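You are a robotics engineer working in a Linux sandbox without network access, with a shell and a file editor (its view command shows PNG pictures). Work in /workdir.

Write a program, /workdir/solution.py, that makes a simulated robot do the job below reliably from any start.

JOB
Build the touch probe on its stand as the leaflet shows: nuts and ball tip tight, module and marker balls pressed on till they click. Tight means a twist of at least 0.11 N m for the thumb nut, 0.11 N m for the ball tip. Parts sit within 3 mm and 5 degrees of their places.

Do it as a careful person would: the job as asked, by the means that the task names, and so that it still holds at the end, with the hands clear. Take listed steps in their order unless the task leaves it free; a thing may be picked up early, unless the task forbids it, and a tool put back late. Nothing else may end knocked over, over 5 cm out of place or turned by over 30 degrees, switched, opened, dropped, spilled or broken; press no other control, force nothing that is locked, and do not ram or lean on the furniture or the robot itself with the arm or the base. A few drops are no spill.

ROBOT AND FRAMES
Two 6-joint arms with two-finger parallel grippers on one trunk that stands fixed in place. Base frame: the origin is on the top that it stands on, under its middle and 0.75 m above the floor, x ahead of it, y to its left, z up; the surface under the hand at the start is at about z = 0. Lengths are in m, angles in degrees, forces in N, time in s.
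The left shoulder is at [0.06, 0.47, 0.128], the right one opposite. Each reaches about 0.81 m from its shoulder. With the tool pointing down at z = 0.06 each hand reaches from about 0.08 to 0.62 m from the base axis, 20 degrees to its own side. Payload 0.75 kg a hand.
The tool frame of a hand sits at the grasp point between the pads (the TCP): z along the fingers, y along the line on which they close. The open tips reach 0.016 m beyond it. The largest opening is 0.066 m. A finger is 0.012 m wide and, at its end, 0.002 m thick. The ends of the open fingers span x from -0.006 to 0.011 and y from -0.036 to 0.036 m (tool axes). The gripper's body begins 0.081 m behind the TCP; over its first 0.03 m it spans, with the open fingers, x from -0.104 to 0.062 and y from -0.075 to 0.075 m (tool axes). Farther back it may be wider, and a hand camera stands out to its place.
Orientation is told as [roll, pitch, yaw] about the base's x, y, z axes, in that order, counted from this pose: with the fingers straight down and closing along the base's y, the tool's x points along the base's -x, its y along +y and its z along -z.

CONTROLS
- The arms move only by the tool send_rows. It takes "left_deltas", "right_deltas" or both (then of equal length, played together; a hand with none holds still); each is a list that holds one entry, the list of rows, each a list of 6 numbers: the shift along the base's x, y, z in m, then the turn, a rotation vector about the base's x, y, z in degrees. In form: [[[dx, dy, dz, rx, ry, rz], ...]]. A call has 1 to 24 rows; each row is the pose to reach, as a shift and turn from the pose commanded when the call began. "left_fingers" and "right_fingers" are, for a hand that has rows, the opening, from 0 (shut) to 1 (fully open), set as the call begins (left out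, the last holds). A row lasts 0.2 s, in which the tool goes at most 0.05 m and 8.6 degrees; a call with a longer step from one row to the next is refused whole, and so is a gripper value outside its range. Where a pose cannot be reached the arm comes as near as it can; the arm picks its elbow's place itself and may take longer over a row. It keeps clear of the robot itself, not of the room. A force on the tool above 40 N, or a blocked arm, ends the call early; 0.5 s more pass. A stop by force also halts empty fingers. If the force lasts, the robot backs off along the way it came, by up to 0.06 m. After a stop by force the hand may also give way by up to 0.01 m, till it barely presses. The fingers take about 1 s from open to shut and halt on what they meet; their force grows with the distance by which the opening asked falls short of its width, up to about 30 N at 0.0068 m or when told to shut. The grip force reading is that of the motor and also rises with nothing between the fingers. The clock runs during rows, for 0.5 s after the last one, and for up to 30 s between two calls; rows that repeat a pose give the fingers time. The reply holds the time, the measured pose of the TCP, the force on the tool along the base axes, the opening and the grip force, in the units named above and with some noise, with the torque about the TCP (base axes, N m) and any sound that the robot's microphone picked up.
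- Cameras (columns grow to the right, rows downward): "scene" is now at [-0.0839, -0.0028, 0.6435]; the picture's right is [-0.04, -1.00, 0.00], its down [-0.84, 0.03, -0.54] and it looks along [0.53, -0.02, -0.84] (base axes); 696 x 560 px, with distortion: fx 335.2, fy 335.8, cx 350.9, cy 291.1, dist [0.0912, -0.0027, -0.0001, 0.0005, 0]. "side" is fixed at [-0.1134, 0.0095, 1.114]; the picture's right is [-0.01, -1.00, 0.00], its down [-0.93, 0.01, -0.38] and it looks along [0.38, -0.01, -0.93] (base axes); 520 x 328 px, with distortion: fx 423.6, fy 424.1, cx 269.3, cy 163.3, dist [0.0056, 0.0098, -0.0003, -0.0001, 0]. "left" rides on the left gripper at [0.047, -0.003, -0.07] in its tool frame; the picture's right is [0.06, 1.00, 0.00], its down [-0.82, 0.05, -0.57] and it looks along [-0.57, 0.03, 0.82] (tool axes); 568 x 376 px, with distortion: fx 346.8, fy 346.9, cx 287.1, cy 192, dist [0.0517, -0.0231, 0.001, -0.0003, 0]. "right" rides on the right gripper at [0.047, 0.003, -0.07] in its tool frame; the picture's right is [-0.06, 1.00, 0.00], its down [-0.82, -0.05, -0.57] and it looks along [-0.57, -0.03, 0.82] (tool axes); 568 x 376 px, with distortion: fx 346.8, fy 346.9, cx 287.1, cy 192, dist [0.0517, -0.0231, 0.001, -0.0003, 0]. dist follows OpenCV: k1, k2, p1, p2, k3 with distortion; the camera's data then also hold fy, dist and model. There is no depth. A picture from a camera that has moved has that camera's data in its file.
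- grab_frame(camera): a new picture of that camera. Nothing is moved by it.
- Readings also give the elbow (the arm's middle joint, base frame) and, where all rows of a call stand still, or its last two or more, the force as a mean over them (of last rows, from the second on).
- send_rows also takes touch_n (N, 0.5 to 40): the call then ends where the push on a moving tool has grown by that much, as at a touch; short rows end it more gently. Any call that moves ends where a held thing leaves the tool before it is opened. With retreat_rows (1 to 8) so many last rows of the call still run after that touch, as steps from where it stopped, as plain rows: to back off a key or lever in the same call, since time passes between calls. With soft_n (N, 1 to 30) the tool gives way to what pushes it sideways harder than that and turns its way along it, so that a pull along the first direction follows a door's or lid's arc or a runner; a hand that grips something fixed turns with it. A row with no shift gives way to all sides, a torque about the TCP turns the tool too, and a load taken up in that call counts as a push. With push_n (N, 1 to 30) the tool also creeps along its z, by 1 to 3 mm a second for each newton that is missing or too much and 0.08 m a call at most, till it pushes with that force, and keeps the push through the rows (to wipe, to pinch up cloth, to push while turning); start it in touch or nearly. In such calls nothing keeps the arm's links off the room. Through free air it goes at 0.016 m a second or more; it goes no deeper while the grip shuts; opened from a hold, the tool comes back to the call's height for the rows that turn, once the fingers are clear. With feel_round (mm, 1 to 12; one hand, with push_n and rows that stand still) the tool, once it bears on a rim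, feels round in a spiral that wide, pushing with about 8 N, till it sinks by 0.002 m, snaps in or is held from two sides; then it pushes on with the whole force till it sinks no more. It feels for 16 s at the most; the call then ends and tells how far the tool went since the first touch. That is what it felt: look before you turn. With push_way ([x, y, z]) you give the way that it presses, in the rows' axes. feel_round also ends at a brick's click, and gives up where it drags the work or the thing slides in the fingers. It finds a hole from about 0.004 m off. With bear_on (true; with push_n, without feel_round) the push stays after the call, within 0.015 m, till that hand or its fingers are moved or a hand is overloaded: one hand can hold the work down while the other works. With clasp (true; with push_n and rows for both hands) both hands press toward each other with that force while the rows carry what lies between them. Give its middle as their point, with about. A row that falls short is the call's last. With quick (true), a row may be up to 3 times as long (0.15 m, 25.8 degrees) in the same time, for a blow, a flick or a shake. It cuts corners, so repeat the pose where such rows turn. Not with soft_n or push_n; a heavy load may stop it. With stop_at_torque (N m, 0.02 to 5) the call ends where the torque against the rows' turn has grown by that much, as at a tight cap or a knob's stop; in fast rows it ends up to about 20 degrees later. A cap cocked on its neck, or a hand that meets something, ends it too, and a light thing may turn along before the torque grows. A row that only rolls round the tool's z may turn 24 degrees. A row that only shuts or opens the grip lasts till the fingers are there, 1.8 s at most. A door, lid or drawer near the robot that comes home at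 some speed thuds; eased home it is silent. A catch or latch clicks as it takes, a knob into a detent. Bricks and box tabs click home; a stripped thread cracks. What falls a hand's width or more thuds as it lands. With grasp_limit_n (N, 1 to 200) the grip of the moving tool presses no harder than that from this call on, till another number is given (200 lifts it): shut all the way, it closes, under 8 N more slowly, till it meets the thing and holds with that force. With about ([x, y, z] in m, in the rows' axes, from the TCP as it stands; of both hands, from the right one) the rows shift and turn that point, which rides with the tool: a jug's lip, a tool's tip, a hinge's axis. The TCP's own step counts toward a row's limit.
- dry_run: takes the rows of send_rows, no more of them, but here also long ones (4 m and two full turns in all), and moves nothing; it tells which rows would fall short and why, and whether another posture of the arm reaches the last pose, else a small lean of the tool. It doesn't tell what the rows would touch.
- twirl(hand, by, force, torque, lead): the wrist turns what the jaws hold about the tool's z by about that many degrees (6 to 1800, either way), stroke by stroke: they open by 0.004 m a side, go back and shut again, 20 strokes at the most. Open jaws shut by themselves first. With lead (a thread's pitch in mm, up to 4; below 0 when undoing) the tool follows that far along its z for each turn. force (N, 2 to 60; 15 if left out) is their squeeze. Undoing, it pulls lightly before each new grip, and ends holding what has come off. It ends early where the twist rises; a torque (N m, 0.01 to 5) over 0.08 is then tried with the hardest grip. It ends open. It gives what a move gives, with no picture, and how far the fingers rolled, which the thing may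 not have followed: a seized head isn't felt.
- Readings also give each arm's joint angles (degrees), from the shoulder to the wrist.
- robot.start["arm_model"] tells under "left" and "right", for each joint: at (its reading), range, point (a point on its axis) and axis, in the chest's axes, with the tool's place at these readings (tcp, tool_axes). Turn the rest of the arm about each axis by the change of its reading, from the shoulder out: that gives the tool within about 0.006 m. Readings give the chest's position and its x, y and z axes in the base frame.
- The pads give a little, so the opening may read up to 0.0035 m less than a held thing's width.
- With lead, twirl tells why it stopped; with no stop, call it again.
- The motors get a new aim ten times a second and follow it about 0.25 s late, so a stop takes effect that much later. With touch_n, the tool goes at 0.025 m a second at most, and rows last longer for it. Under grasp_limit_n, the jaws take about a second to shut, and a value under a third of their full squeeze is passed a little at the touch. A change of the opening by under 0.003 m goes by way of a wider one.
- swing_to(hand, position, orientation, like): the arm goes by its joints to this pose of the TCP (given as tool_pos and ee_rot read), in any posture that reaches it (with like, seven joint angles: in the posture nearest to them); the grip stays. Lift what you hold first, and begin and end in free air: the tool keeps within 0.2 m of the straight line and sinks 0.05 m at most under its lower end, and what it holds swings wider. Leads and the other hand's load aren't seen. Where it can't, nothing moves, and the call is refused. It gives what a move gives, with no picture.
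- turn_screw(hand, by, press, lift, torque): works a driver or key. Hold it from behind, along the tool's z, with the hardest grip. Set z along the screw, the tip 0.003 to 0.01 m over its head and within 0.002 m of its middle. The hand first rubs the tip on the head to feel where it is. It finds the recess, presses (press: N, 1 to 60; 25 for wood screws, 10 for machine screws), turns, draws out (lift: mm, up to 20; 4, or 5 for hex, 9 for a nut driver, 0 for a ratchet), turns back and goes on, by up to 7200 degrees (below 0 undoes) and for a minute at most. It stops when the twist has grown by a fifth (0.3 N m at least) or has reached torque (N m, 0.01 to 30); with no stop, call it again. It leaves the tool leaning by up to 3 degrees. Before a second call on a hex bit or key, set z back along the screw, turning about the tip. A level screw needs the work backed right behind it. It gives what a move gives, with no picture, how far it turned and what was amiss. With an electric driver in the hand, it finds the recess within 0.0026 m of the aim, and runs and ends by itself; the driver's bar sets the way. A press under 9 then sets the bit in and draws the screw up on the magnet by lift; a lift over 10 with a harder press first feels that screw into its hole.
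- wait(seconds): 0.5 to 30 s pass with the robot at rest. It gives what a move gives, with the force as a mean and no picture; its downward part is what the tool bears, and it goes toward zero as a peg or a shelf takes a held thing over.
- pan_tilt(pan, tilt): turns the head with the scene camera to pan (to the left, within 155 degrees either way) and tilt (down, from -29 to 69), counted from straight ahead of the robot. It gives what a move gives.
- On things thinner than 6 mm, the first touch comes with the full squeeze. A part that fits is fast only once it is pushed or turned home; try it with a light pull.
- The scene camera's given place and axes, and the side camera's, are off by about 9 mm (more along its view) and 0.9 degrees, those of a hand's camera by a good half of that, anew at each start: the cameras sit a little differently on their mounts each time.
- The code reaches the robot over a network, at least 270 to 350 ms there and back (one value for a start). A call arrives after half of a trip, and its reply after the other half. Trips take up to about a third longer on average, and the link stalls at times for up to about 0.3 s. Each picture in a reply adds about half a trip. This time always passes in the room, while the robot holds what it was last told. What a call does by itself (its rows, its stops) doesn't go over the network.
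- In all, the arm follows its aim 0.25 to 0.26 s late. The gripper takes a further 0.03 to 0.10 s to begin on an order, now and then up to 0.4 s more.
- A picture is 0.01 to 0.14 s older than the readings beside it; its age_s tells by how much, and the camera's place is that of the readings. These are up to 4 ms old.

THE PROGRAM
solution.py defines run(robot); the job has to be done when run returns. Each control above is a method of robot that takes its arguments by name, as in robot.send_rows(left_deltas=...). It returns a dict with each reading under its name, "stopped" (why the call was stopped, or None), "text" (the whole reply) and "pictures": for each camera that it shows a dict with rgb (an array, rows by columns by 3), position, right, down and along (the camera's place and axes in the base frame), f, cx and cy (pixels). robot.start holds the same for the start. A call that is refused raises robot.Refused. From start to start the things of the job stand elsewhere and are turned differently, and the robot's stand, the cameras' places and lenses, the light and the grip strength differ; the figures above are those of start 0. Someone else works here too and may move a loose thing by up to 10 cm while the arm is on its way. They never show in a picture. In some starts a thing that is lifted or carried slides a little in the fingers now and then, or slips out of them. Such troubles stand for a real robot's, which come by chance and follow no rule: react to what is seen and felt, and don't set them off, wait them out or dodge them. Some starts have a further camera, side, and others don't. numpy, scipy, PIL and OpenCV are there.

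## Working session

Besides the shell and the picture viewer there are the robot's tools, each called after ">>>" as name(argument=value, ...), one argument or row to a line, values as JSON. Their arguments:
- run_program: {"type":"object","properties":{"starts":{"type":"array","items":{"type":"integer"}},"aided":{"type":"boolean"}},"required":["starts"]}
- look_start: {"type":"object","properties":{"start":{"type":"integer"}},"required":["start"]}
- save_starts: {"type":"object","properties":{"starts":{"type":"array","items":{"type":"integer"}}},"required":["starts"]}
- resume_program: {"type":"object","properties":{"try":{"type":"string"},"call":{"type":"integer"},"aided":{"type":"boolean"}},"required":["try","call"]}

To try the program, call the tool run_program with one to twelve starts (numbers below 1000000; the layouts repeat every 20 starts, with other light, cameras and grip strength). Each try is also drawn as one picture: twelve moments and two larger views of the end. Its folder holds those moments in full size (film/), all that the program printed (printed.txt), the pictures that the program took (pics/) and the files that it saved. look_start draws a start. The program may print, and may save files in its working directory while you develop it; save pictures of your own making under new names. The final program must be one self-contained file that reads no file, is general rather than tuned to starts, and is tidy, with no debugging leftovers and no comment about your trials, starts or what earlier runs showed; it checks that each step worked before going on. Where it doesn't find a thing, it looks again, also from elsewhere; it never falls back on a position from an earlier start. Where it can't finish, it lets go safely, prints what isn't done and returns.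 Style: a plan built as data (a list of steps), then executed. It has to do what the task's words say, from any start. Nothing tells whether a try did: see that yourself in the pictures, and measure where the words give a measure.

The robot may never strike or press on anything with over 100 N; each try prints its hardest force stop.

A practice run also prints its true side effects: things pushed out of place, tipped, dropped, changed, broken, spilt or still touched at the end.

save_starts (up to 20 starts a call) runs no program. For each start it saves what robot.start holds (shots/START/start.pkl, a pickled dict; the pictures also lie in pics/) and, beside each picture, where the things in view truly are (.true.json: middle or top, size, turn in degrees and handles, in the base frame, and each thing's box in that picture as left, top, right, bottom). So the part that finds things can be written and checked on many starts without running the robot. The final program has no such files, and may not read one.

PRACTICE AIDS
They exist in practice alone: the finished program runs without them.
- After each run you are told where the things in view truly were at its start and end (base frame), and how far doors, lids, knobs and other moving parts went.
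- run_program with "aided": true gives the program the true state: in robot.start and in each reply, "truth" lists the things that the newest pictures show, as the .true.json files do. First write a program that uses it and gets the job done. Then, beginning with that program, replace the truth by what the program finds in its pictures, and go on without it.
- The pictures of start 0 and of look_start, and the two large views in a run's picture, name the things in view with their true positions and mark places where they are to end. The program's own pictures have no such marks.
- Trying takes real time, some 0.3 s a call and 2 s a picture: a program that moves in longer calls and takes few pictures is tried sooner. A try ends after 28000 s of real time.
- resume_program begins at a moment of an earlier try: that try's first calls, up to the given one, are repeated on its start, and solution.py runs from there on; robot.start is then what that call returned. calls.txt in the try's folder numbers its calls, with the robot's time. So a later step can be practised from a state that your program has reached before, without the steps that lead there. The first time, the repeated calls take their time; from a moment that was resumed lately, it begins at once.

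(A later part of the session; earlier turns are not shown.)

```bash
cd /workdir && cat src/j_grasp.py src/k_place.py
```

```text
from i_inspect import *

# ---------------------------------------------------------------- picking up

PAD = np.array([2.5, 0, 12])  # the spot between the fingertips that takes hold
HOVER = 40.0
HOPELESS = 38  # the cost of a grasp that is sure to run into something
Grasp = namedtuple("Grasp", "cost grip width arm opening goal", defaults=[None] * 5)
COST = attrgetter("cost")


def awkwardness(world, arm, pose, opening, part, lift=HOVER):
    """How ill a tool pose suits the arm and the things round it."""
    if pose[2, 2] > -0.5 and pose[2, 3] < 130:
        return np.inf
    q, raised = arm.solve(pose), arm.solve(shift(z=lift) @ pose)
    spare = min(arm.linkage.leeway(q, opening), arm.linkage.leeway(raised, opening))
    if spare < 0:
        return np.inf
    balls = arm.balls(q, opening)
    if (balls[:, 2] - balls[:, 3]).min() < -2:
        return np.inf
    large = balls[balls[:, 3] > 7]
    approach = [large + np.r_[offset, 0] for offset in (-HOVER * pose[:3, 2], 25 * Z, 55 * Z, 90 * Z)]
    gaps = world.gaps(np.concatenate([balls, *approach]), [part])
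    return (3 * np.exp(-spare / 10) + 6 * np.exp(-spare / 1.5)
            + np.sum(4 * np.exp(-gaps.clip(-8) / 1.5) + 0.5 * np.exp(-gaps.clip(0) / 8))
            + world.overreach(balls) / 8 + norm(pose[:3, 3] - arm.linkage.shoulder) / 300 + abs(q[5]) / 400)


def fouling(part, pose, opening):
    """How badly the hand would meet the part itself, other than with the fingertips, on its way to a pose."""
    balls = hand_balls(round(opening))
    balls = balls[balls[:, 2] < -3]
    way = (pose, shift(z=20) @ pose, shift(z=45) @ pose, pose @ shift(z=-HOVER))
    gap = (part.distance(np.array([moved(stop, balls[:, :3]) for stop in way])) - balls[:, 3]).min()
    return 4 * np.exp(-max(gap, -8) / 1.5)


@lru_cache(maxsize=None)
def symmetries(kind):
    """The turns after which a kind of part looks the same."""
    spins = [spun(2, angle) for angle in range(0, 360, kind.period or 15)]
    return spins + [kind.flip @ spin for spin in spins] * kind.reversible


def grips(kind, leans):
    """Ways to hold a kind of part, with the hand leaning from its axis by each of some angles."""
    def spot(hold, lean):
        return hold.spot if abs(lean) < 90 else np.where(Z, kind.shape.middle, hold.spot)

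    return [Grasp(abs(wrap(lean, 180)) / 15 + rank, inv(view_pose(spot(hold, lean), hold.direction + side, lean, PAD)),
                  hold.width)
            for lean in leans for rank, hold in enumerate(kind.holds) for side in (-90, 90)[:1 + (kind.period == 120)]]


def end_grips(kind):
    """Ways to hold a lying part by its two ends."""
    return [Grasp(0, inv(shift(*kind.shape.middle) @ spun(0, 90) @ view_pose((0, 0, 0), 0, lean, PAD)), kind.shape.height)
            for lean in range(0, kind.period or 1, 30)]


def best_put(world, part, grasp, goals, lift):
    """Completes a grasp with the easiest way to put the part at one of the goals."""
    cost, goal = min(((cost + awkwardness(world, grasp.arm, goal @ turned @ inv(grasp.grip), grasp.width + 6, part, lift),
                       goal @ turned) for cost, goal in goals for turned in symmetries(part.kind)),
                     key=lambda put: put[0])
    return grasp._replace(cost=grasp.cost + cost, goal=goal)


def plan_grasp(world, arms, part, ways, goals, lift):
    """The best way to take a part to one of the goals, each of which comes with a cost."""
    kind, best = part.kind, Grasp(np.inf)
    if not kind.period:
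        part.pose = frame(part.pose[:3, 3], part.pose[:3, 2], Z if 3 < tilt(part.pose) < 177 else X)
    resting = shift(z=np.clip(-world.hovering(part), 0, 6)) @ part.pose

    def take(arm, grasp, turned, room):
        grip, opening = grasp.grip @ turned, grasp.width + room
        cost = grasp.cost + (room < 10) * 1.5 + awkwardness(world, arm, resting @ inv(grip), opening, part)
        if cost < HOPELESS:
            pose = part.pose @ inv(grip)
            cost += fouling(part, pose, opening) + 3 * sum(norm(step_between(pose, old)) < 15 for old in world.tried)
            cost += HOPELESS * (arm.linkage.leeway(arm.solve(pose @ shift(z=-HOVER)), max(opening, 44)) < 0)
        return Grasp(cost, grip, grasp.width, arm, min(opening, WIDEST))

    takes = [min((take(arm, grasp, turned, room) for turned in symmetries(kind) for room in (14, 7)), key=COST)
             for arm in arms for grasp in ways]
    for grasp in sorted(takes, key=COST):
        if grasp.cost + 1.5 < best.cost:
            best = min(best, best_put(world, part, grasp, goals, lift), key=COST)
    return best


def load_pose(arm):
    arm.load.pose = arm.pose @ arm.grip
    return arm.load.pose


def height_over(arm, goal):
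    return moved(load_pose(arm), arm.load.kind.shape.middle)[2] - moved(goal, arm.load.kind.shape.middle)[2]


def sink(arm, goal, height, stride=15):
    """Lowers the held part till it is at a height over its goal or bears on something; returns its height."""
    for _ in range(16):
        above = height_over(arm, goal)
        if above < height or arm.push > TOUCH or arm.clicked:
            break
        arm.lower(np.clip(0.8 * (above - height) - 4, 2.2, stride))
    return height_over(arm, goal)


def pick_up(world, part, grasp):
    """Takes a part and lifts it clear; tells whether the hand has it."""
    arm = grasp.arm
    hover = part.pose @ inv(grasp.grip) @ shift(z=-HOVER)
    world.tried.append(part.pose @ inv(grasp.grip))
    world.travel(arm, shift(z=15) @ hover, max(grasp.opening, 44))
    arm.land(hover)
    seen = Thing(part.kind, part.pose)
    _, share = track(seen, arm.look(), doubts(1, 0.5, 1), [other for other in world.parts if other is not part], 5)
    if share < max(0.5 - 0.05 * part.tries, 0.3) or seen.score < LIKELY - 0.1:
        return False
    part.pose = seen.pose
    pose = part.pose @ inv(grasp.grip)
    arm.land(shift(z=15) @ pose, grasp.opening)
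    if any(norm(arm.land(pose) * [1, 1, 0.7]) < allowed for allowed in (1.1, 1.4, 2, 3)):
        arm.set_fingers(0)
        width = arm.opening
        if -5 < width - grasp.width < 3.5:
            arm.load, arm.grip, arm.clicked = part, inv(arm.pose) @ part.pose, False
            arm.grip[1, 3] = grasp.grip[1, 3]
            tops = [other.top for other in world.assembly if norm((other.middle - part.middle)[:2]) < 45]
            arm.back_off((35 + max([part.bottom] + tops) - part.bottom) * Z)
            if arm.opening > min(width, grasp.width) - 3:
                return True
            sink(arm, part.pose, 0, stride=5)
    let_go(arm, grasp.opening)
    return False


def let_go(arm, opening, distance=HOVER):
    """Opens the hand and draws it back."""
    arm.load = None
    arm.set_fingers(opening)
    arm.back_off(-distance * unit(arm.pose[:3, 2] * [1, 1, 2.5]))
from j_grasp import *

# ---------------------------------------------------------------- putting in place

SEEN = 0.4  # the share of a thing's edges that has to fit
CLEARANCE = 22.0  # the height over its entry from which a part is lined up


@dataclass(eq=False)
class Seat:
    kind: Kind
    host: Kind  # the part that bears it
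    pose: np.ndarray  # its place in the host's frame
    entry: float  # the height over that place at which it begins to go in
    rest: float = 0  # the height at which it comes to rest before it is fastened
    press: float = 0  # for a catch, the force up to which it is pressed
    stroke: float = 0  # for a thread, the angle by which the hand has room to turn it at a time

    @property
    def lowest(self):
        """The height at which the hand lets go of the part."""
        return 0 if self.press else self.rest


def carrying(arm, goal, height):
    """The tool pose that has the held part at a height over a goal."""
    return shift(z=height) @ goal @ inv(arm.grip)


def sight_load(arm, picture):
    """Measures how the part sits in the hand; tells whether it showed."""
    def outline(pose):
        return picture.trace(Thing(kind, pose)).weights.sum() + 3

    def fit(slip):
        slid, doubt = about(pad, axes @ slip) @ expected, np.diag(play ** 2 + np.abs(slip) * 0.7)
        motion, _, share = picture.fit([Thing(kind, slid)], axes @ doubt @ axes.T, reach=9, pivot=pad)
        evidence = 0.15 + (share - 0.15) * min(outline(motion @ slid) / outline(expected), 1.1)
        return evidence - 0.04 * np.clip(norm(slip / play) - 1.5, 0, 28) ** 0.5, motion @ slid

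    kind, expected, fits = arm.load.kind, load_pose(arm), []
    pad, axes, play = moved(arm.pose, PAD), np.kron(np.eye(2), arm.pose[:3, :3]), np.r_[1.2, 0.4, 1.4, kind.play]
    slight = 1.8 * play * np.r_[[np.zeros(6)], np.eye(6), -np.eye(6)]
    gross = [np.r_[-drop * arm.pose[2, :3], lean * Y] for drop in (0, 5, 9, 15, 22) for lean in range(-40, 41, 10)]
    for slips in (slight, gross):
        fits += map(fit, slips)
        arm.load.score, pose = max(fits, key=lambda found: found[0])
        if arm.load.score > SURE + 0.12:
            break
    if arm.load.score > LIKELY:
        arm.grip = inv(arm.pose) @ pose
    load_pose(arm)
    return arm.load.score > LIKELY


def sight_assembly(world, picture, seat, others=()):
    """Moves the stand with all that is on it, and then a seat's host, to where the picture has them."""
    def fit(start, slack, reach):
        guesses, doubt = [Thing(one.kind, start @ one.pose) for one in things], doubts([slack, slack, 0.7], 0.1, slack / 2)
        change, _, fitting = picture.fit(guesses, doubt, others, reach, moved(start, pivot))
        return fitting, change @ start

    pivot, stand, host = world.place(seat, seat.entry)[:3, 3], world.stand, world.host(seat)
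    things = [part for part in world.assembly if part not in others]
    fits = [fit(np.eye(4), slack, reach) for slack, reach in ((1, 5), (3, 14), (6, 28))]
    if max(share for share, _ in fits) < SURE + 0.05:
        turns = [stand.pose @ spun(2, yaw) for yaw in range(-30, 31, 4)]
        fits += [fit(guess.pose @ inv(stand.pose), 3, 12)
                 for guess in matches(STAND, turns, [picture], 0.35 * norm(picture.eye - pivot), others=others)[:4]]
    stand.score, motion = next(one for one in fits if one[0] > max(share for share, _ in fits) - 0.06)
    if stand.score < SEEN:
        return False
    for thing in things:
        thing.pose = motion @ thing.pose
    if host is not stand:
        play, _, share = picture.fit([host], doubts([0.4, 0.4, 0.02], 0.6 if host.kind is PLATE else 0.02, 0.8),
                                     [*things, *others], 6, host.pose[:3, 3])
        host.pose = play @ host.pose if share > LIKELY else host.pose
    level = about(pivot, np.r_[moved(motion, pivot) - pivot, rotvec(motion) * Z])
    for thing in things:
        thing.pose = level @ inv(motion) @ thing.pose
    return True


def in_place(world, part, seat):
    """Whether a part is in its seat, or on the thread that leads there."""
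    home = Thing(part.kind, world.place(seat))
    askew = min(norm(rotvec(inv(home.pose @ turned) @ part.pose)) for turned in symmetries(part.kind))
    offset = part.middle - home.middle
    return norm(offset[:2]) < 2.5 and offset[2] < seat.lowest + 2.2 and askew < 13


def sight_seated(world, arm, part, seat):
    """Looks at a part from the side; tells whether it is in its place."""
    pose = close_view(world, arm, part, arm.yaw, -10 if part.kind.bulky else -20)
    picture = arm.look() if pose is None else world.look_from(arm, pose)
    sight_assembly(world, picture, seat, [part])
    fits = []
    for height in np.arange(0, min(seat.entry, 12) + 1.5, 1.5):
        guess = Thing(part.kind, world.place(seat, height))
        motion, _, share = picture.fit([guess], doubts([0.2, 0.2, 1], 0.5, 1),
                                       [other for other in world.assembly if other is not part], reach=5)
        fits.append((share, motion @ guess.pose))
    part.score, part.pose = max(fits, key=lambda fit: fit[0])
    return part.score > SEEN and in_place(world, part, seat)


def steady_tilts(kind):
    return [lean for lean in (0, 12, 22, 30, 50) if lean <= kind.steady]


def free_places(world, arm, part, tilts):
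    """Poses, each with a cost, in which to set a part down on a level spot with room round it.

    A part that is laid on its side had best point at the arm.
    """
    shape, others = part.kind.shape, [thing for thing in world.parts + world.fixtures if thing is not part]
    spots = np.array(list(itertools.product(range(160, 410, 20), range(-380, 381, 20), [0]))) + world.whim(10) * Y
    bother = norm(spots - part.middle) / 300
    bother += (shape.size + 60 - np.min([other.distance(spots + 12 * Z) for other in others], 0)).clip(0) / 8
    for user in (arm, world.nearest_arm(world.stand.middle)):
        bother += ((np.abs(norm(spots - user.linkage.shoulder) - 390) - 50).clip(0) / 45) ** 2
    for board in world.boards:
        inside = np.abs(moved(inv(board.pose), spots)[:, :2]).max(1) - BOARD.shape.corners[:, 0].max()
        bother += 10 * (np.abs(inside) < shape.radius + 15)
    return [(bother[i] + (lean if lean < 60 else angle_between(pose[:3, 2], arm.linkage.shoulder - spots[i]) / 2) / 6, pose)
            for i in np.argsort(bother)[[0, 6]] for lean in tilts
            for pose in resting_poses(world, part.kind, spots[i], [lean], 30)[::1 + 4 * part.kind.bulky]]


def set_down(world, arm, goal):
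    """Sets the held part down on the table."""
    world.travel(arm, carrying(arm, goal, 50))
    arm.land(carrying(arm, goal, 35))
    if sight_load(arm, arm.look()) and awkwardness(world, arm, carrying(arm, goal, 0), arm.opening, arm.load) < 30:
        arm.land(carrying(arm, goal, 5))
    sink(arm, goal, -4, stride=6)
    let_go(arm, arm.opening + 16)


def put_aside(world, arm):
    """Sets the held part down wherever there is room, upright if that can be done."""
    goals = [(cost + tilt(goal) / 15, goal) for cost, goal in free_places(world, arm, arm.load, (0, 12, 30, 50, 90))]
    set_down(world, arm, best_put(world, arm.load, Grasp(0, arm.grip, arm.opening, arm), goals, HOVER).goal)


def look_past(world, arm, seat):
    """Sights the assembly from beside it, as the held part hides it from above."""
    def outlook(offset):
        shown = [picture.trace(Thing(part.kind, shift(*-offset) @ part.pose), [arm.load]).weights.sum()
                 for part in (world.stand, world.host(seat))]
        return shown[0] * shown[1] / (20 + awkwardness(world, arm, shift(*offset) @ start, arm.opening, arm.load, 0))

    picture, start = arm.look(), arm.pose
    load_pose(arm)
    offsets = [distance * way for distance in (60, 90, 120) for way in heading(np.arange(0, 360, 30))]
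    world.travel(arm, shift(*max(offsets, key=outlook)) @ start)
    picture = arm.look()
    load_pose(arm)
    seen = sight_assembly(world, picture, seat, [arm.load])
    world.travel(arm, shift(z=10) @ start)
    return seen


def line_up(world, arm, seat, turned):
    """Holds the part over its place and measures where both are; tells whether it can go in from there."""
    def over(height):
        return carrying(arm, world.place(seat) @ turned, height)

    part = arm.load
    if part.kind.bulky:
        arm.land(over(seat.entry + CLEARANCE + 10))
        if not look_past(world, arm, seat):
            return False
        arm.land(over(seat.entry + CLEARANCE + 10))
    arm.land(over(seat.entry + CLEARANCE))
    picture = arm.look()
    if not (sight_load(arm, picture) and (part.kind.bulky or sight_assembly(world, picture, seat, [part]))):
        return False
    if awkwardness(world, arm, over(seat.lowest + 1.5), arm.opening, part, seat.entry - seat.lowest) > 20:
        return False
    arm.land(over(seat.entry + 7))
    return True


def click_home(arm, force):
    """Presses the held part down ever harder, up to a force; tells whether it clicked."""
    for _ in range(8):
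        if arm.clicked or arm.push > force:
            break
        arm.press(arm.grip[:3, 3], 3.5)
    arm.relax()
    return arm.clicked


def insert(world, arm, seat, turned):
    """Lowers the held part into its place, in some tries; tells whether it went in."""
    world.travel(arm, carrying(arm, world.place(seat) @ turned, seat.entry + CLEARANCE + 12 + 10 * seat.kind.bulky))
    inside = max(seat.entry - 4, (seat.entry + seat.rest) / 2 + 1)
    for attempt in range(9):
        if (attempt % 3 == 0 or seat.press) and not line_up(world, arm, seat, turned):
            return False
        goal = shift(*(0.6 * heading(137.5 * attempt) * max(attempt - 1, 0) ** 0.5)) @ world.place(seat) @ turned
        arm.land(carrying(arm, goal, seat.entry - 4), free=False)
        if sink(arm, goal, inside - 2) < inside + 1.5 * bool(seat.press):
            sink(arm, goal, seat.rest - 3)
            if not seat.press or click_home(arm, seat.press):
                world.latched.add(seat)
                return True
    return False
```

```bash
cd /workdir && cat src/l_screw.py src/m_turn.py src/n_plan.py; cat build.py; cat dev/m_none.py dev/m_drop.py
```

```text
from k_place import *

# ---------------------------------------------------------------- screwing

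PITCH = 1.0
TIGHT = 0.11  # newton metres
SNUG = 0.15  # the height over its seat down to which a part is run before any is tightened


def screwing_pose(part, yaw):
    return view_pose(moved(part.pose, part.kind.holds[0].spot), yaw, 0, PAD * Z)


def screwing_stance(world, part, stroke):
    """The arm and the yaw in the middle of a stroke that keep the hand clearest of the rest."""
    def cost(stance):
        arm, yaw = stance
        roll = abs(arm.solve(screwing_pose(part, yaw))[5]) + stroke / 2
        return max(roll + 10 - JOINT_HIGH[5], 0) + sum(
            awkwardness(world, arm, screwing_pose(part, yaw + end), part.kind.holds[0].width + 8, part, 25)
            for end in (-stroke / 2, stroke / 2))

    inward = (world.stand.middle - part.middle)[:2]
    return min(itertools.product(world.arms, [bearing(inward)] if norm(inward) > 10 else range(0, 360, 10)), key=cost)


def screw(world, part, seat, height, lowest):
    """Turns a part from one height down to a lower one, stroke by stroke.

    Tells whether it is then seen to have come down, and whether the twist has ended two strokes running.
    """
    def start():
        part.pose = world.place(seat, max(height, 0))
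        return screwing_pose(part, yaw + seat.stroke / 2)

    width, lead, stops = part.kind.holds[0].width, PITCH * seat.stroke / 360, 0
    arm, yaw = screwing_stance(world, part, seat.stroke)
    world.travel(arm, shift(z=35) @ start(), width + 9)
    arm.land(shift(z=20) @ start())
    sight_assembly(world, arm.look(), seat, [part])
    arm.land(shift(z=12) @ start())
    arm.land(start())
    arm.relax()
    for count in range(1, 1 + round((height - lowest) / lead)):
        firm, twist = height < SNUG + 0.4, TIGHT + np.interp(height, (-1.5, -0.7), (0.005, 0.03))
        rows = np.linspace(arm.aim, arm.aim + seat.stroke * ROLL, 1 + round(seat.stroke / (5 if firm else 20)))
        arm.send([arm.aim, *rows], width - (9 if firm else 4), stop_at_torque=twist)
        stops = stops + 1 if firm and "torque" in str(arm.reply["stopped"]) else 0
        if stops == 2 or arm.opening < width - 4.5:
            break
        height -= lead
        aim = arm.nearest(start()) + arm.sag
        arm.send([np.where(ROLL, arm.aim, aim)] * 2 + [aim], width + 9)
        arm.sag = arm.sag + 0.25 * (arm.nearest(start()) - arm.q)
        if count % 10 == 0:
            sight_assembly(world, arm.look(), seat, [part])
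    let_go(arm, width + 9)
    return sight_seated(world, arm, part, seat) and part.pose[2, 3] < world.place(seat, 2.2)[2, 3], stops == 2
from l_screw import *

# ---------------------------------------------------------------- making a part easy to take

MEETINGS = [shift(230, y, z) @ spun(0, lean) @ spun(2, spin)
            for y in (-80, 0, 80) for z in (200, 250) for lean in (-90, 90) for spin in range(0, 360, 20)]


def handy_grasp(world, part):
    """The best way to set a part down upright or, failing that, on its side; None if there is no way."""
    kind = part.kind
    ways = [(grips(kind, range(-130, 131, 10) if kind.bulky else range(-60, 61, 10)), steady_tilts(kind))]
    if tilt(part.pose) > 125:
        ways.append((grips(kind, (-140, -130, 130, 140)), [90]))
    elif tilt(part.pose) > 60:
        sideways = grips(kind, [side * lean for side in (-1, 1) for lean in (70, 90, 110)]) + end_grips(kind)
        ways.append((ways[0][0] if kind.bulky else sideways, kind.rests[1:2]))
    grasps = [plan_grasp(world, [arm], part, held, free_places(world, arm, part, tilts), HOVER)
              for arm in world.arms for held, tilts in ways]
    return min((grasp for grasp in grasps if grasp.cost < HOPELESS), default=None,
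               key=lambda grasp: grasp.cost + 15 * (60 < tilt(grasp.goal) < 125))


def taking_over(world, giver):
    """The best way for the other hand to take a held part from its upper side, and where the hands meet for that."""
    def cost(arm, grip, goal):
        return sum(awkwardness(world, arm, goal @ inv(grip) @ shift(z=-back), WIDEST, part, 0) for back in (0, 120))

    part, taker = giver.load, next(arm for arm in world.arms if arm is not giver)
    width, taken = part.kind.holds[0].width, moved(inv(giver.grip), PAD)
    ways = [way.grip @ turned for way in grips(part.kind, [0]) for turned in symmetries(part.kind)]
    return min((Grasp(cost(giver, giver.grip, goal) + cost(taker, grip, goal), grip, width, taker, width + 16, goal)
                for grip in ways if norm(moved(inv(grip), PAD) - taken) > 25 for goal in MEETINGS), key=COST)


def hand_over(world, giver, grasp):
    """Passes the held part to the other hand."""
    part, taker = giver.load, grasp.arm
    world.busy.add(taker)
    world.fly(taker, grasp.goal @ inv(grasp.grip) @ shift(z=-120), grasp.opening)
    world.fly(giver, carrying(giver, grasp.goal, 0) @ shift(z=-120))
    giver.advance(carrying(giver, grasp.goal, 0))
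    try:
        taker.advance(load_pose(giver) @ inv(grasp.grip))
        taker.set_fingers(0)
        if -5 < taker.opening - grasp.width < 3.5:
            taker.load, taker.grip = part, grasp.grip
    finally:
        free = giver if taker.load else taker
        let_go(free, grasp.opening, 120)


def make_handy(world, part):
    """Sets a part down where and how it is easier to take."""
    if part.kind.bulky and tilt(part.pose) > 150:
        grasp = plan_grasp(world, world.arms, part, grips(part.kind, (170, 180, 190)), [(0, part.pose)], HOVER)
        if grasp.cost < HOPELESS and pick_up(world, part, grasp):
            passing = taking_over(world, grasp.arm)
            if passing.cost < HOPELESS:
                hand_over(world, grasp.arm, passing)
            put_aside(world, next(arm for arm in world.arms if arm.load))
    else:
        grasp = handy_grasp(world, part)
        if grasp and pick_up(world, part, grasp):
            set_down(world, grasp.arm, grasp.goal)
from m_turn import *

# ---------------------------------------------------------------- the plan

Step = namedtuple("Step", "task action arguments attempts", defaults=[(), 3])


def bring(world, part, seat):
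    """Takes a loose part to its seat; tells whether it is seen there."""
    goals, lift = [(0, world.place(seat, seat.lowest))], seat.entry - seat.lowest + CLEARANCE + 8
    ways = grips(part.kind, range(-20, 21, 10))
    grasp = plan_grasp(world, world.arms, part, ways, goals, lift)
    arm = grasp.arm if grasp.cost < HOPELESS else world.nearest_arm(part.middle + world.whim(60) * Y)
    yaw = bearing(-(part.pose @ inv(grasp.grip))[:3, 0] if arm is grasp.arm else part.middle - arm.linkage.shoulder)
    if not inspect(world, arm, part, yaw):
        return False
    if in_place(world, part, seat) and (seat in world.latched or not seat.press):
        return True
    world.latched.discard(seat)
    grasp = plan_grasp(world, [arm], part, ways, goals, lift)
    if grasp.cost > min(13 + 2 * part.tries, 24):
        make_handy(world, part)
        return False
    if not (pick_up(world, part, grasp) and insert(world, arm, seat, inv(goals[0][1]) @ grasp.goal)):
        return False
    let_go(arm, grasp.width + 8)
    if sight_seated(world, arm, part, seat):
        return True
    world.fallen.add(part.kind)
    return False


def find_assembly(world, seat):
    """Looks for the stand from farther off while its place is in doubt; tells whether that is known."""
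    for _ in range(3):
        if world.stand.score < SEEN:
            arm = world.nearest_arm(world.stand.middle + world.whim(100) * Y)
            yaw = bearing(world.stand.middle - arm.linkage.shoulder) + world.whim(70)
            for picture in world.look_at(arm, world.stand.middle, 300, yaw, 10):
                sight_assembly(world, picture, seat)
    return world.stand.score >= SEEN


def build_in(world, seat):
    """Puts a part in its seat, and runs it down if it has a thread."""
    world.seat = seat
    find_assembly(world, seat)
    if world.lacking(seat.kind):
        search(world, seat.kind)
        return False
    part = max((part for part in world.loose if part.kind is seat.kind),
               key=lambda part: part.score - 0.1 * part.tries + (norm((part.middle - world.stand.middle)[:2]) < 60))
    part.tries += 1
    if part.tries > (6 if part.score < SURE else 12):
        world.lose(part)
        world.phantoms.append(part)
        return False
    if not bring(world, part, seat):
        return False
    if seat.stroke:
        height = (part.pose - world.place(seat))[2, 3]
        down, _ = screw(world, part, seat, seat.rest if height > seat.rest - 2 else height, SNUG)
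        if not down:
            return False
    part.pose, part.seat = world.place(seat), seat
    return True


def tighten(world, seat):
    part = next(part for part in world.parts if part.seat is seat)
    done = find_assembly(world, seat) and all(screw(world, part, seat, SNUG, -2))
    part.pose = world.place(seat)
    return done


def fitting(verb, seat):
    return Step(f"{verb} {seat.kind.name}", build_in, [seat], 24)


def tightening(seat):
    return Step(f"tighten {seat.kind.name}", tighten, [seat], 5)


NUTS = [Seat(NUT, STAND, shift(*stud[:2], 74), entry=10.2, rest=6.5, stroke=60) for stud in STUDS]
BALL_TIP = Seat(TIP, STAR, shift(z=8), entry=11, rest=4.4, stroke=100)
CLEAR_HANDS = Step("take the hands clear", World.clear_hands)
PLAN = [
    Step("find the stand", find_stand),
    Step("calibrate the arms", calibrate),
    fitting("press in", Seat(MODULE, STAND, shift(z=30.3), entry=5.7, rest=3.3, press=23)),
    fitting("put on", Seat(RING, STAND, shift(z=36), entry=48)),
    *[fitting("put in", Seat(CELL, RING, shift(*pocket[:2], 7), entry=5)) for pocket in POCKETS],
    fitting("put on", Seat(PLATE, STAND, shift(z=57), entry=27)),
    *[fitting("put on", Seat(BUSH, STAND, shift(*stud[:2], 64), entry=20)) for stud in STUDS],
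    *[fitting("screw on", nut) for nut in NUTS],
    *[tightening(nut) for nut in NUTS],
    fitting("put on", Seat(STEM, PLATE, shift(z=19), entry=63)),
    fitting("put on", Seat(STAR, STEM, shift(z=55) @ spun(2, 60), entry=8)),
    fitting("screw on", BALL_TIP),
    tightening(BALL_TIP),
    *[fitting("press on", Seat(MARKER, STAR, shift(*pin[:2], 8), entry=6, rest=1, press=11)) for pin in PINS],
    CLEAR_HANDS,
]


def free_hands(world):
    """Puts down what a hand still holds after a mishap, and notes what it has lost."""
    for arm in world.arms:
        if arm.load:
            world.fallen.add(arm.load.kind)
            load_pose(arm)
        if arm.holding:
            tops = [other.top for other in world.assembly if norm((other.middle - arm.load.middle)[:2]) < 60]
            arm.back_off((20 + max([arm.load.bottom] + tops) - arm.load.bottom) * Z)
            put_aside(world, arm)
        elif arm.load:
            world.lose(arm.load)
            let_go(arm, 30)
        elif norm(arm.force) > BLOCKED or world.gaps(arm.balls(arm.q, arm.opening)).min() < 6:
            let_go(arm, arm.opening + 8)


def execute(world, step):
    """Tries a step till it is seen to have worked; tells whether it has."""
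    for _ in range(step.attempts):
        with suppress(Mishap, world.robot.Refused):
            free_hands(world)
            if step.action(world, *step.arguments):
                return True
        if world.stand:
            world.stand.score = 0  # what went wrong may have moved it
    return False


def run(robot):
    world = World(robot)
    undone = list(itertools.dropwhile(lambda step: execute(world, step), PLAN))
    if undone and execute(world, CLEAR_HANDS):
        undone.remove(CLEAR_HANDS)
    for step in undone:
        print("not done:", step.task)
"""python build.py            -> final program
   python build.py dev/x.py   -> program with development hooks and the main() of that file"""
import sys,glob,re
files=sorted(glob.glob('/workdir/src/*.py'))
text=open(files[0]).read().rstrip()+'\n'
for f in files[1:]: text+='\n\n'+re.sub(r'^from [a-z]_\w+ import \*\n','',open(f).read(),flags=re.M).strip()+'\n'
if sys.argv[1:]:
    text=text.replace('def run(robot):','def main(robot):')+open('/workdir/dev/hooks.py').read()
    for f in sys.argv[1:]: text+='\n'+open(f).read()
open('/workdir/solution.py','w').write(text); compile(text,'solution.py','exec'); print(len(text.split('\n')),'lines')

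# every part is let fall once on its way; no screwing
for s_ in NUTS+[BALL_TIP]: s_.pose=shift(z=s_.rest)@s_.pose; s_.entry-=s_.rest; s_.rest=s_.stroke=0
RNG=np.random.default_rng(int(time.time()*1000)%2**31); DROPPED=set()
def fall(arm,how):
    note('!','FALL',how,load_pose(arm)[:3,3].round(0)); arm.set_fingers(arm.opening+5); arm.set_fingers(0)
_ins=insert
def insert(w,arm,seat,turned):
    if seat not in DROPPED and seat is not SEATS[4]:
        DROPPED.add(seat); u=RNG.uniform()
        if u<0.15: fall(arm,'lift')
        elif u<0.7:
            w.clear_hands(arm)
            def move(way,opening=None,pace=45.):
                del arm.move; rows=arm.paced([arm.aim]+[q+arm.sag for q in way],pace); arm.send(rows[:max(2,int(len(rows)*RNG.uniform(.25,.85)))]); fall(arm,'way')
            arm.move=move
        else:
            w.travel(arm,carrying(arm,w.place(seat)@turned,seat.entry+CLEARANCE+12)); fall(arm,'over')
    return _ins(w,arm,seat,turned)
BUDGET.update(total=1350,step=200)
def main(robot):
    w=World(robot)
    for i in [0,1,2,3,4,5,6,7,8,9,11,12,17,18,19,21,22]:
        try: ok=execute(w,PLAN[i])
        except SystemError: ok=False
        if not ok:
            print('FAILED',i,PLAN[i].task,STATE['n'])
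            if i in (0,1,3,7,17,18) or STATE['n']>BUDGET['total']: break
            w.leads=[]
```

```bash
cd /workdir && cat dev/t_search.py dev/show.py tmp/t102.py tmp/t101.py dev/ed.py; ls dev
```

```text
"""python dev/t_search.py PART/OF [RUN:n ...] : repeats the recorded look_around searches"""
import sys; sys.path.insert(0,'/workdir/dev')
from show import *
import re,h_survey
def cases(runs):
    for run in runs:
        d=load(run); lost=set(); notes=[l for l in d['log'] if l['what']=='note']; seen=[]
        for l in d['log']:
            if l['what']=='step': n0,i=l['n'],l['i']
            if l['what']=='note' and 'Mishap' in l['text'] and ('lost' in l['text'] or 'left the' in l['text']): lost.add(PLAN[i].arguments[0].kind)
            if l['what']=='note' and l['text'].startswith('look_around'):
                if ONLY and f"{run[9:]}:{l['n']}" not in ONLY: continue
                w=world_at(d,n0); w.seat=PLAN[i].arguments[0]; kind=w.seat.kind; w.fallen=set(lost); w.phantoms=[]
                T=[t for c in d['log'] if c['what']=='call' and n0<c['n']<=l['n'] for t in c['r'].get('truth') or [] if t['name']==kind.name]
                T=[(1000*np.array(t['centre']),t['tilt']) for t in T if all(norm(1000*np.array(t['centre'])-p.middle)>20 for p in w.parts if p.kind is kind)]
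                if not T and kind is MARKER:
                    J=[[float(x) for x in re.findall(r'-?\d+\.?\d*',m['text'])[:5]] for m in notes if m['n']>l['n'] and m['text'].startswith('judge ball')]
                    T=[(np.array(j[:3]),j[3]) for j in J if j[4]>.5 and all(norm(j[:3]-p.middle)>20 for p in w.parts if p.kind is kind)]
                if not T or sum(k is kind and norm(p-T[0][0])<5 for k,p in seen)>1: continue
                seen.append((kind,T[0][0]))
                N={c['n'] for c in d['log'] if c['what']=='call' and 'look_around' in c['by']}
                yield f"{run[9:]}:{l['n']}",w,kind,[p for p in pictures(d,n0,l['n']) if p.n in N],T[0]
ONLY=[a for a in sys.argv[2:] if ':' in a]
RUNS=[r[14:] for r in sorted(glob.glob('/workdir/runs/031*')+glob.glob('/workdir/runs/029*')) if not ONLY or any(r[23:]==o.split(':')[0] for o in ONLY)]
if __name__=='__main__':
    k,m=map(int,sys.argv[1].split('/'))
    for name,w,kind,P,(at,tl) in cases(RUNS[k::m]):
        t=time.time(); old=list(w.parts); find_parts(w,P,overview(P)); new=[p for p in w.parts if p not in old and p.kind is kind]
        ok=any(norm(p.middle-at)<(32 if kind in(STAR,PLATE) else 15) for p in new)
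        print('ok ' if ok else 'BAD',name,kind.name[-5:],at.round(),tl,'| got',[(p.middle.round(),round(tilt(p.pose)),round(float(p.score),2)) for p in new],f'{time.time()-t:.0f}s',flush=True)
import sys,pickle,json,time,glob,os; sys.path.insert(0,'/workdir/src'); sys.path.insert(0,'/workdir/dev')
os.environ['OMP_NUM_THREADS']=os.environ['OPENBLAS_NUM_THREADS']='1'
exec("from "+sorted(glob.glob("/workdir/src/*.py"))[-1].split("/")[-1][:-3]+" import *")
from util import gam,tile
np.set_printoptions(precision=2,suppress=True,linewidth=220)
def draw(pic,things,zoom=1,crop=None,g=0.8,others=(),label=True,at=None,text=None):
    im=cv2.resize(gam(pic.rgb[:,:,::-1],g),None,fx=zoom,fy=zoom,interpolation=cv2.INTER_CUBIC)
    for t in things:
        tr=pic.trace(t,others)
        for u,w in zip(tr.pixels,tr.weights): cv2.circle(im,tuple(int(v) for v in np.round(((u+0.5)*zoom-0.5)*16)),9 if zoom>1 else 2,(255,0,255) if w>.45 else (255,255,0),-1,cv2.LINE_AA,4)
        if label and not crop and len(tr.pixels): cv2.putText(im,f'{t.kind.name.split()[-1]} {t.score:.2f}',tuple(int(v) for v in tr.pixels.max(0)*zoom),0,0.38,(0,0,255),1,cv2.LINE_AA)
    if crop:
        c=pic.pixels(things[0].middle if at is None else at)*zoom
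        im=cv2.getRectSubPix(im,(crop,crop),(float(np.clip(round(c[0]),0,im.shape[1]-1))+.5,float(np.clip(round(c[1]),0,im.shape[0]-1))+.5))
    if text: cv2.putText(im,text,(3,12),0,0.42,(0,255,255),1,cv2.LINE_AA)
    return im
def save(ims,n,name='a'): cv2.imwrite(f'/workdir/tmp/{name}.png',tile(ims,n))
KINDS={k.name:k for k in list(globals().values()) if isinstance(k,Kind)}
class FakeRobot: pass
def load(run):
    d=pickle.load(open(glob.glob(f'/workdir/runs/{run}')[-1]+'/data.pkl','rb'))
    r=FakeRobot(); r.start=dict(d['start']); r.start['pictures']=pickle.load(open('/workdir/shots/0/start.pkl','rb'))['pictures']
    w=World(r)
    for a,s in zip(w.arms,d['world']['arms']):
        for k in ('offsets','mount','given_mount','footing'): setattr(a,k,s[k])
    w.parts=[Thing(KINDS[n],p,s,b) for n,p,s,b in d['world']['parts']]; w.stand=(w.parts+[None])[0]
    d['w']=w; d['looks']=[l for l in d['log'] if l['what']=='look']
    return d
def picture(d,l,recal=True):
    a=[a for a in d['w'].arms if a.side==l['side']][0]
    p=Picture(dict(rgb=cv2.imdecode(l['png'],1),f=l['focal'][0],fy=l['focal'][1],cx=l['centre'][0],cy=l['centre'][1],dist=l['lens']),a.tool(l['q'])@a.mount if recal else l['pose'])
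    p.tool=a.tool(l['q']) if recal else l['tool']
    p.cover_fingers(p.tool,l['opening']); p.arm=a; p.q=l['q']; p.n=l['n']; p.opening=l['opening']
    if not a.casts:
        a.casts=[None]; a.casts=[picture(d,m).cast for m in d['looks'] if m['side']==l['side'] and m['n']<140][:15]
    if a.casts and a.casts[0] is not None: p.cast=np.median(a.casts,0)
    return p
def survey_pictures(d):
    n={l['n'] for l in d['log'] if l['what']=='call' and 'survey' in l['by']}
    return [picture(d,l) for l in d['looks'] if l['n'] in n or l['by']=='main'][:34]
def world_at(d,n):
    """the world as it was at the last step that began at or before call n"""
    w=d['w']; K=dict(KINDS,**{k.name:k for k in PEGS}); s=[l for l in d['log'] if l['what']=='step' and l['n']<=n][-1]['world']
    w.parts=[Thing(K[k],p,sc,None if b is None else PLAN[min(max(b,2),len(PLAN)-2)].arguments[0]) for k,p,sc,b in s['parts']]; w.stand=w.parts[0]
    w.boards=[Thing(K[k],p) for k,p in s['boards']]; w.fixtures=w.fixtures[:3]+[Thing(K[k],p) for k,p in s['extra']]
    return w
def pictures(d,a,b): return [picture(d,l) for l in d['looks'] if a<l['n']<=b]
import sys; sys.path.insert(0,'dev')
from t_search import *
C=[]; _m=h_survey.matches
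def m(kind,poses,views,*a,**k):
    r=_m(kind,poses,views,*a,**k)
    if len(views)>1: C.extend((t,views,t.score) for t in r[:10])
    return r
h_survey.matches=m; ims=[]
for name,w,kind,P,(at,tl) in cases(RUNS):
    C.clear(); old=list(w.parts); find_parts(w,P,overview(P)); w.parts=old; print(name,kind.name,at,tl)
    C.sort(key=lambda c:-c[0].score); L=[]
    for c in C:
        if all(norm(c[0].middle-o[0].middle)>10 for o in L): L.append(c)
    for t,V,raw in L[:7]+[c for c in L[7:] if norm(c[0].middle-at)<15][:1]:
        g=Thing(kind,t.pose); doubt=doubts(1.5,8 if tilt(t.pose)%180>1 else .4,8); M=[]
        for p in V: doubt,sh=track(g,p,doubt,old,2.5); M.append((g.score,sh,p.trace(g,old).weights.sum()/p.trace(g).weights.sum()))
        print('  ','*' if norm(t.middle-at)<15 else ' ',t.middle.round(),round(tilt(t.pose)),f'{t.score:.2f} raw {raw:.2f} hover {w.hovering(t):.0f}',overlaps(t,w.loose),overlaps(t,w.assembly,0),np.mean(M,0))
        ims+=[draw(p,[t],3,crop=130,others=old,text=f'{t.score:.2f}') for p in V[:2]]
    ims+=[0*ims[0]]*(-len(ims)%8)
save(ims,8)
import sys; sys.path.insert(0,'dev')
from show import *
ims=[]
for arg in sys.argv[2:]:
    run,a,b,xyz=arg.split(':'); d=load(run)
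    for p in pictures(d,int(a),int(b))[:4]:
        at=np.array([float(v) for v in xyz.split(',')]); ims.append(draw(p,[],300/float(sys.argv[1])/p.scale(at),crop=300,at=at,text=f'{run[-3:]} {p.n}',g=.6))
save(ims,4)
def sub(f,*pairs):
    f='/workdir/src/'+f if '/' not in f else f; s=open(f).read()
    for a,b in zip(pairs[::2],pairs[1::2]):
        if isinstance(a,tuple):
            assert s.count(a[0])==1,(s.count(a[0]),a[0]); i=s.index(a[0]); j=s.index(a[1],i+1) if a[1] else len(s); s=s[:i]+b+s[j:]
        else:
            assert s.count(a)==1,(s.count(a),a); s=s.replace(a,b)
    open(f,'w').write(s)
calib.py
calls.py
check.py
ed.py
explore2.py
explore_lib.py
found.py
fric.py
gap.py
hooks.py
joints.py
kin.py
lag.py
lands.py
m_drop.py
m_flip.py
m_ident.py
m_none.py
m_survey.py
m_top.py
m_x.py
n.sh
resume.py
show.py
slips.py
sum.py
t_detect.py
t_plan.py
t_search.py
tight.py
twist.py
util.py
v_at.py
v_load.py
v_miss.py
v_zoom.py
```

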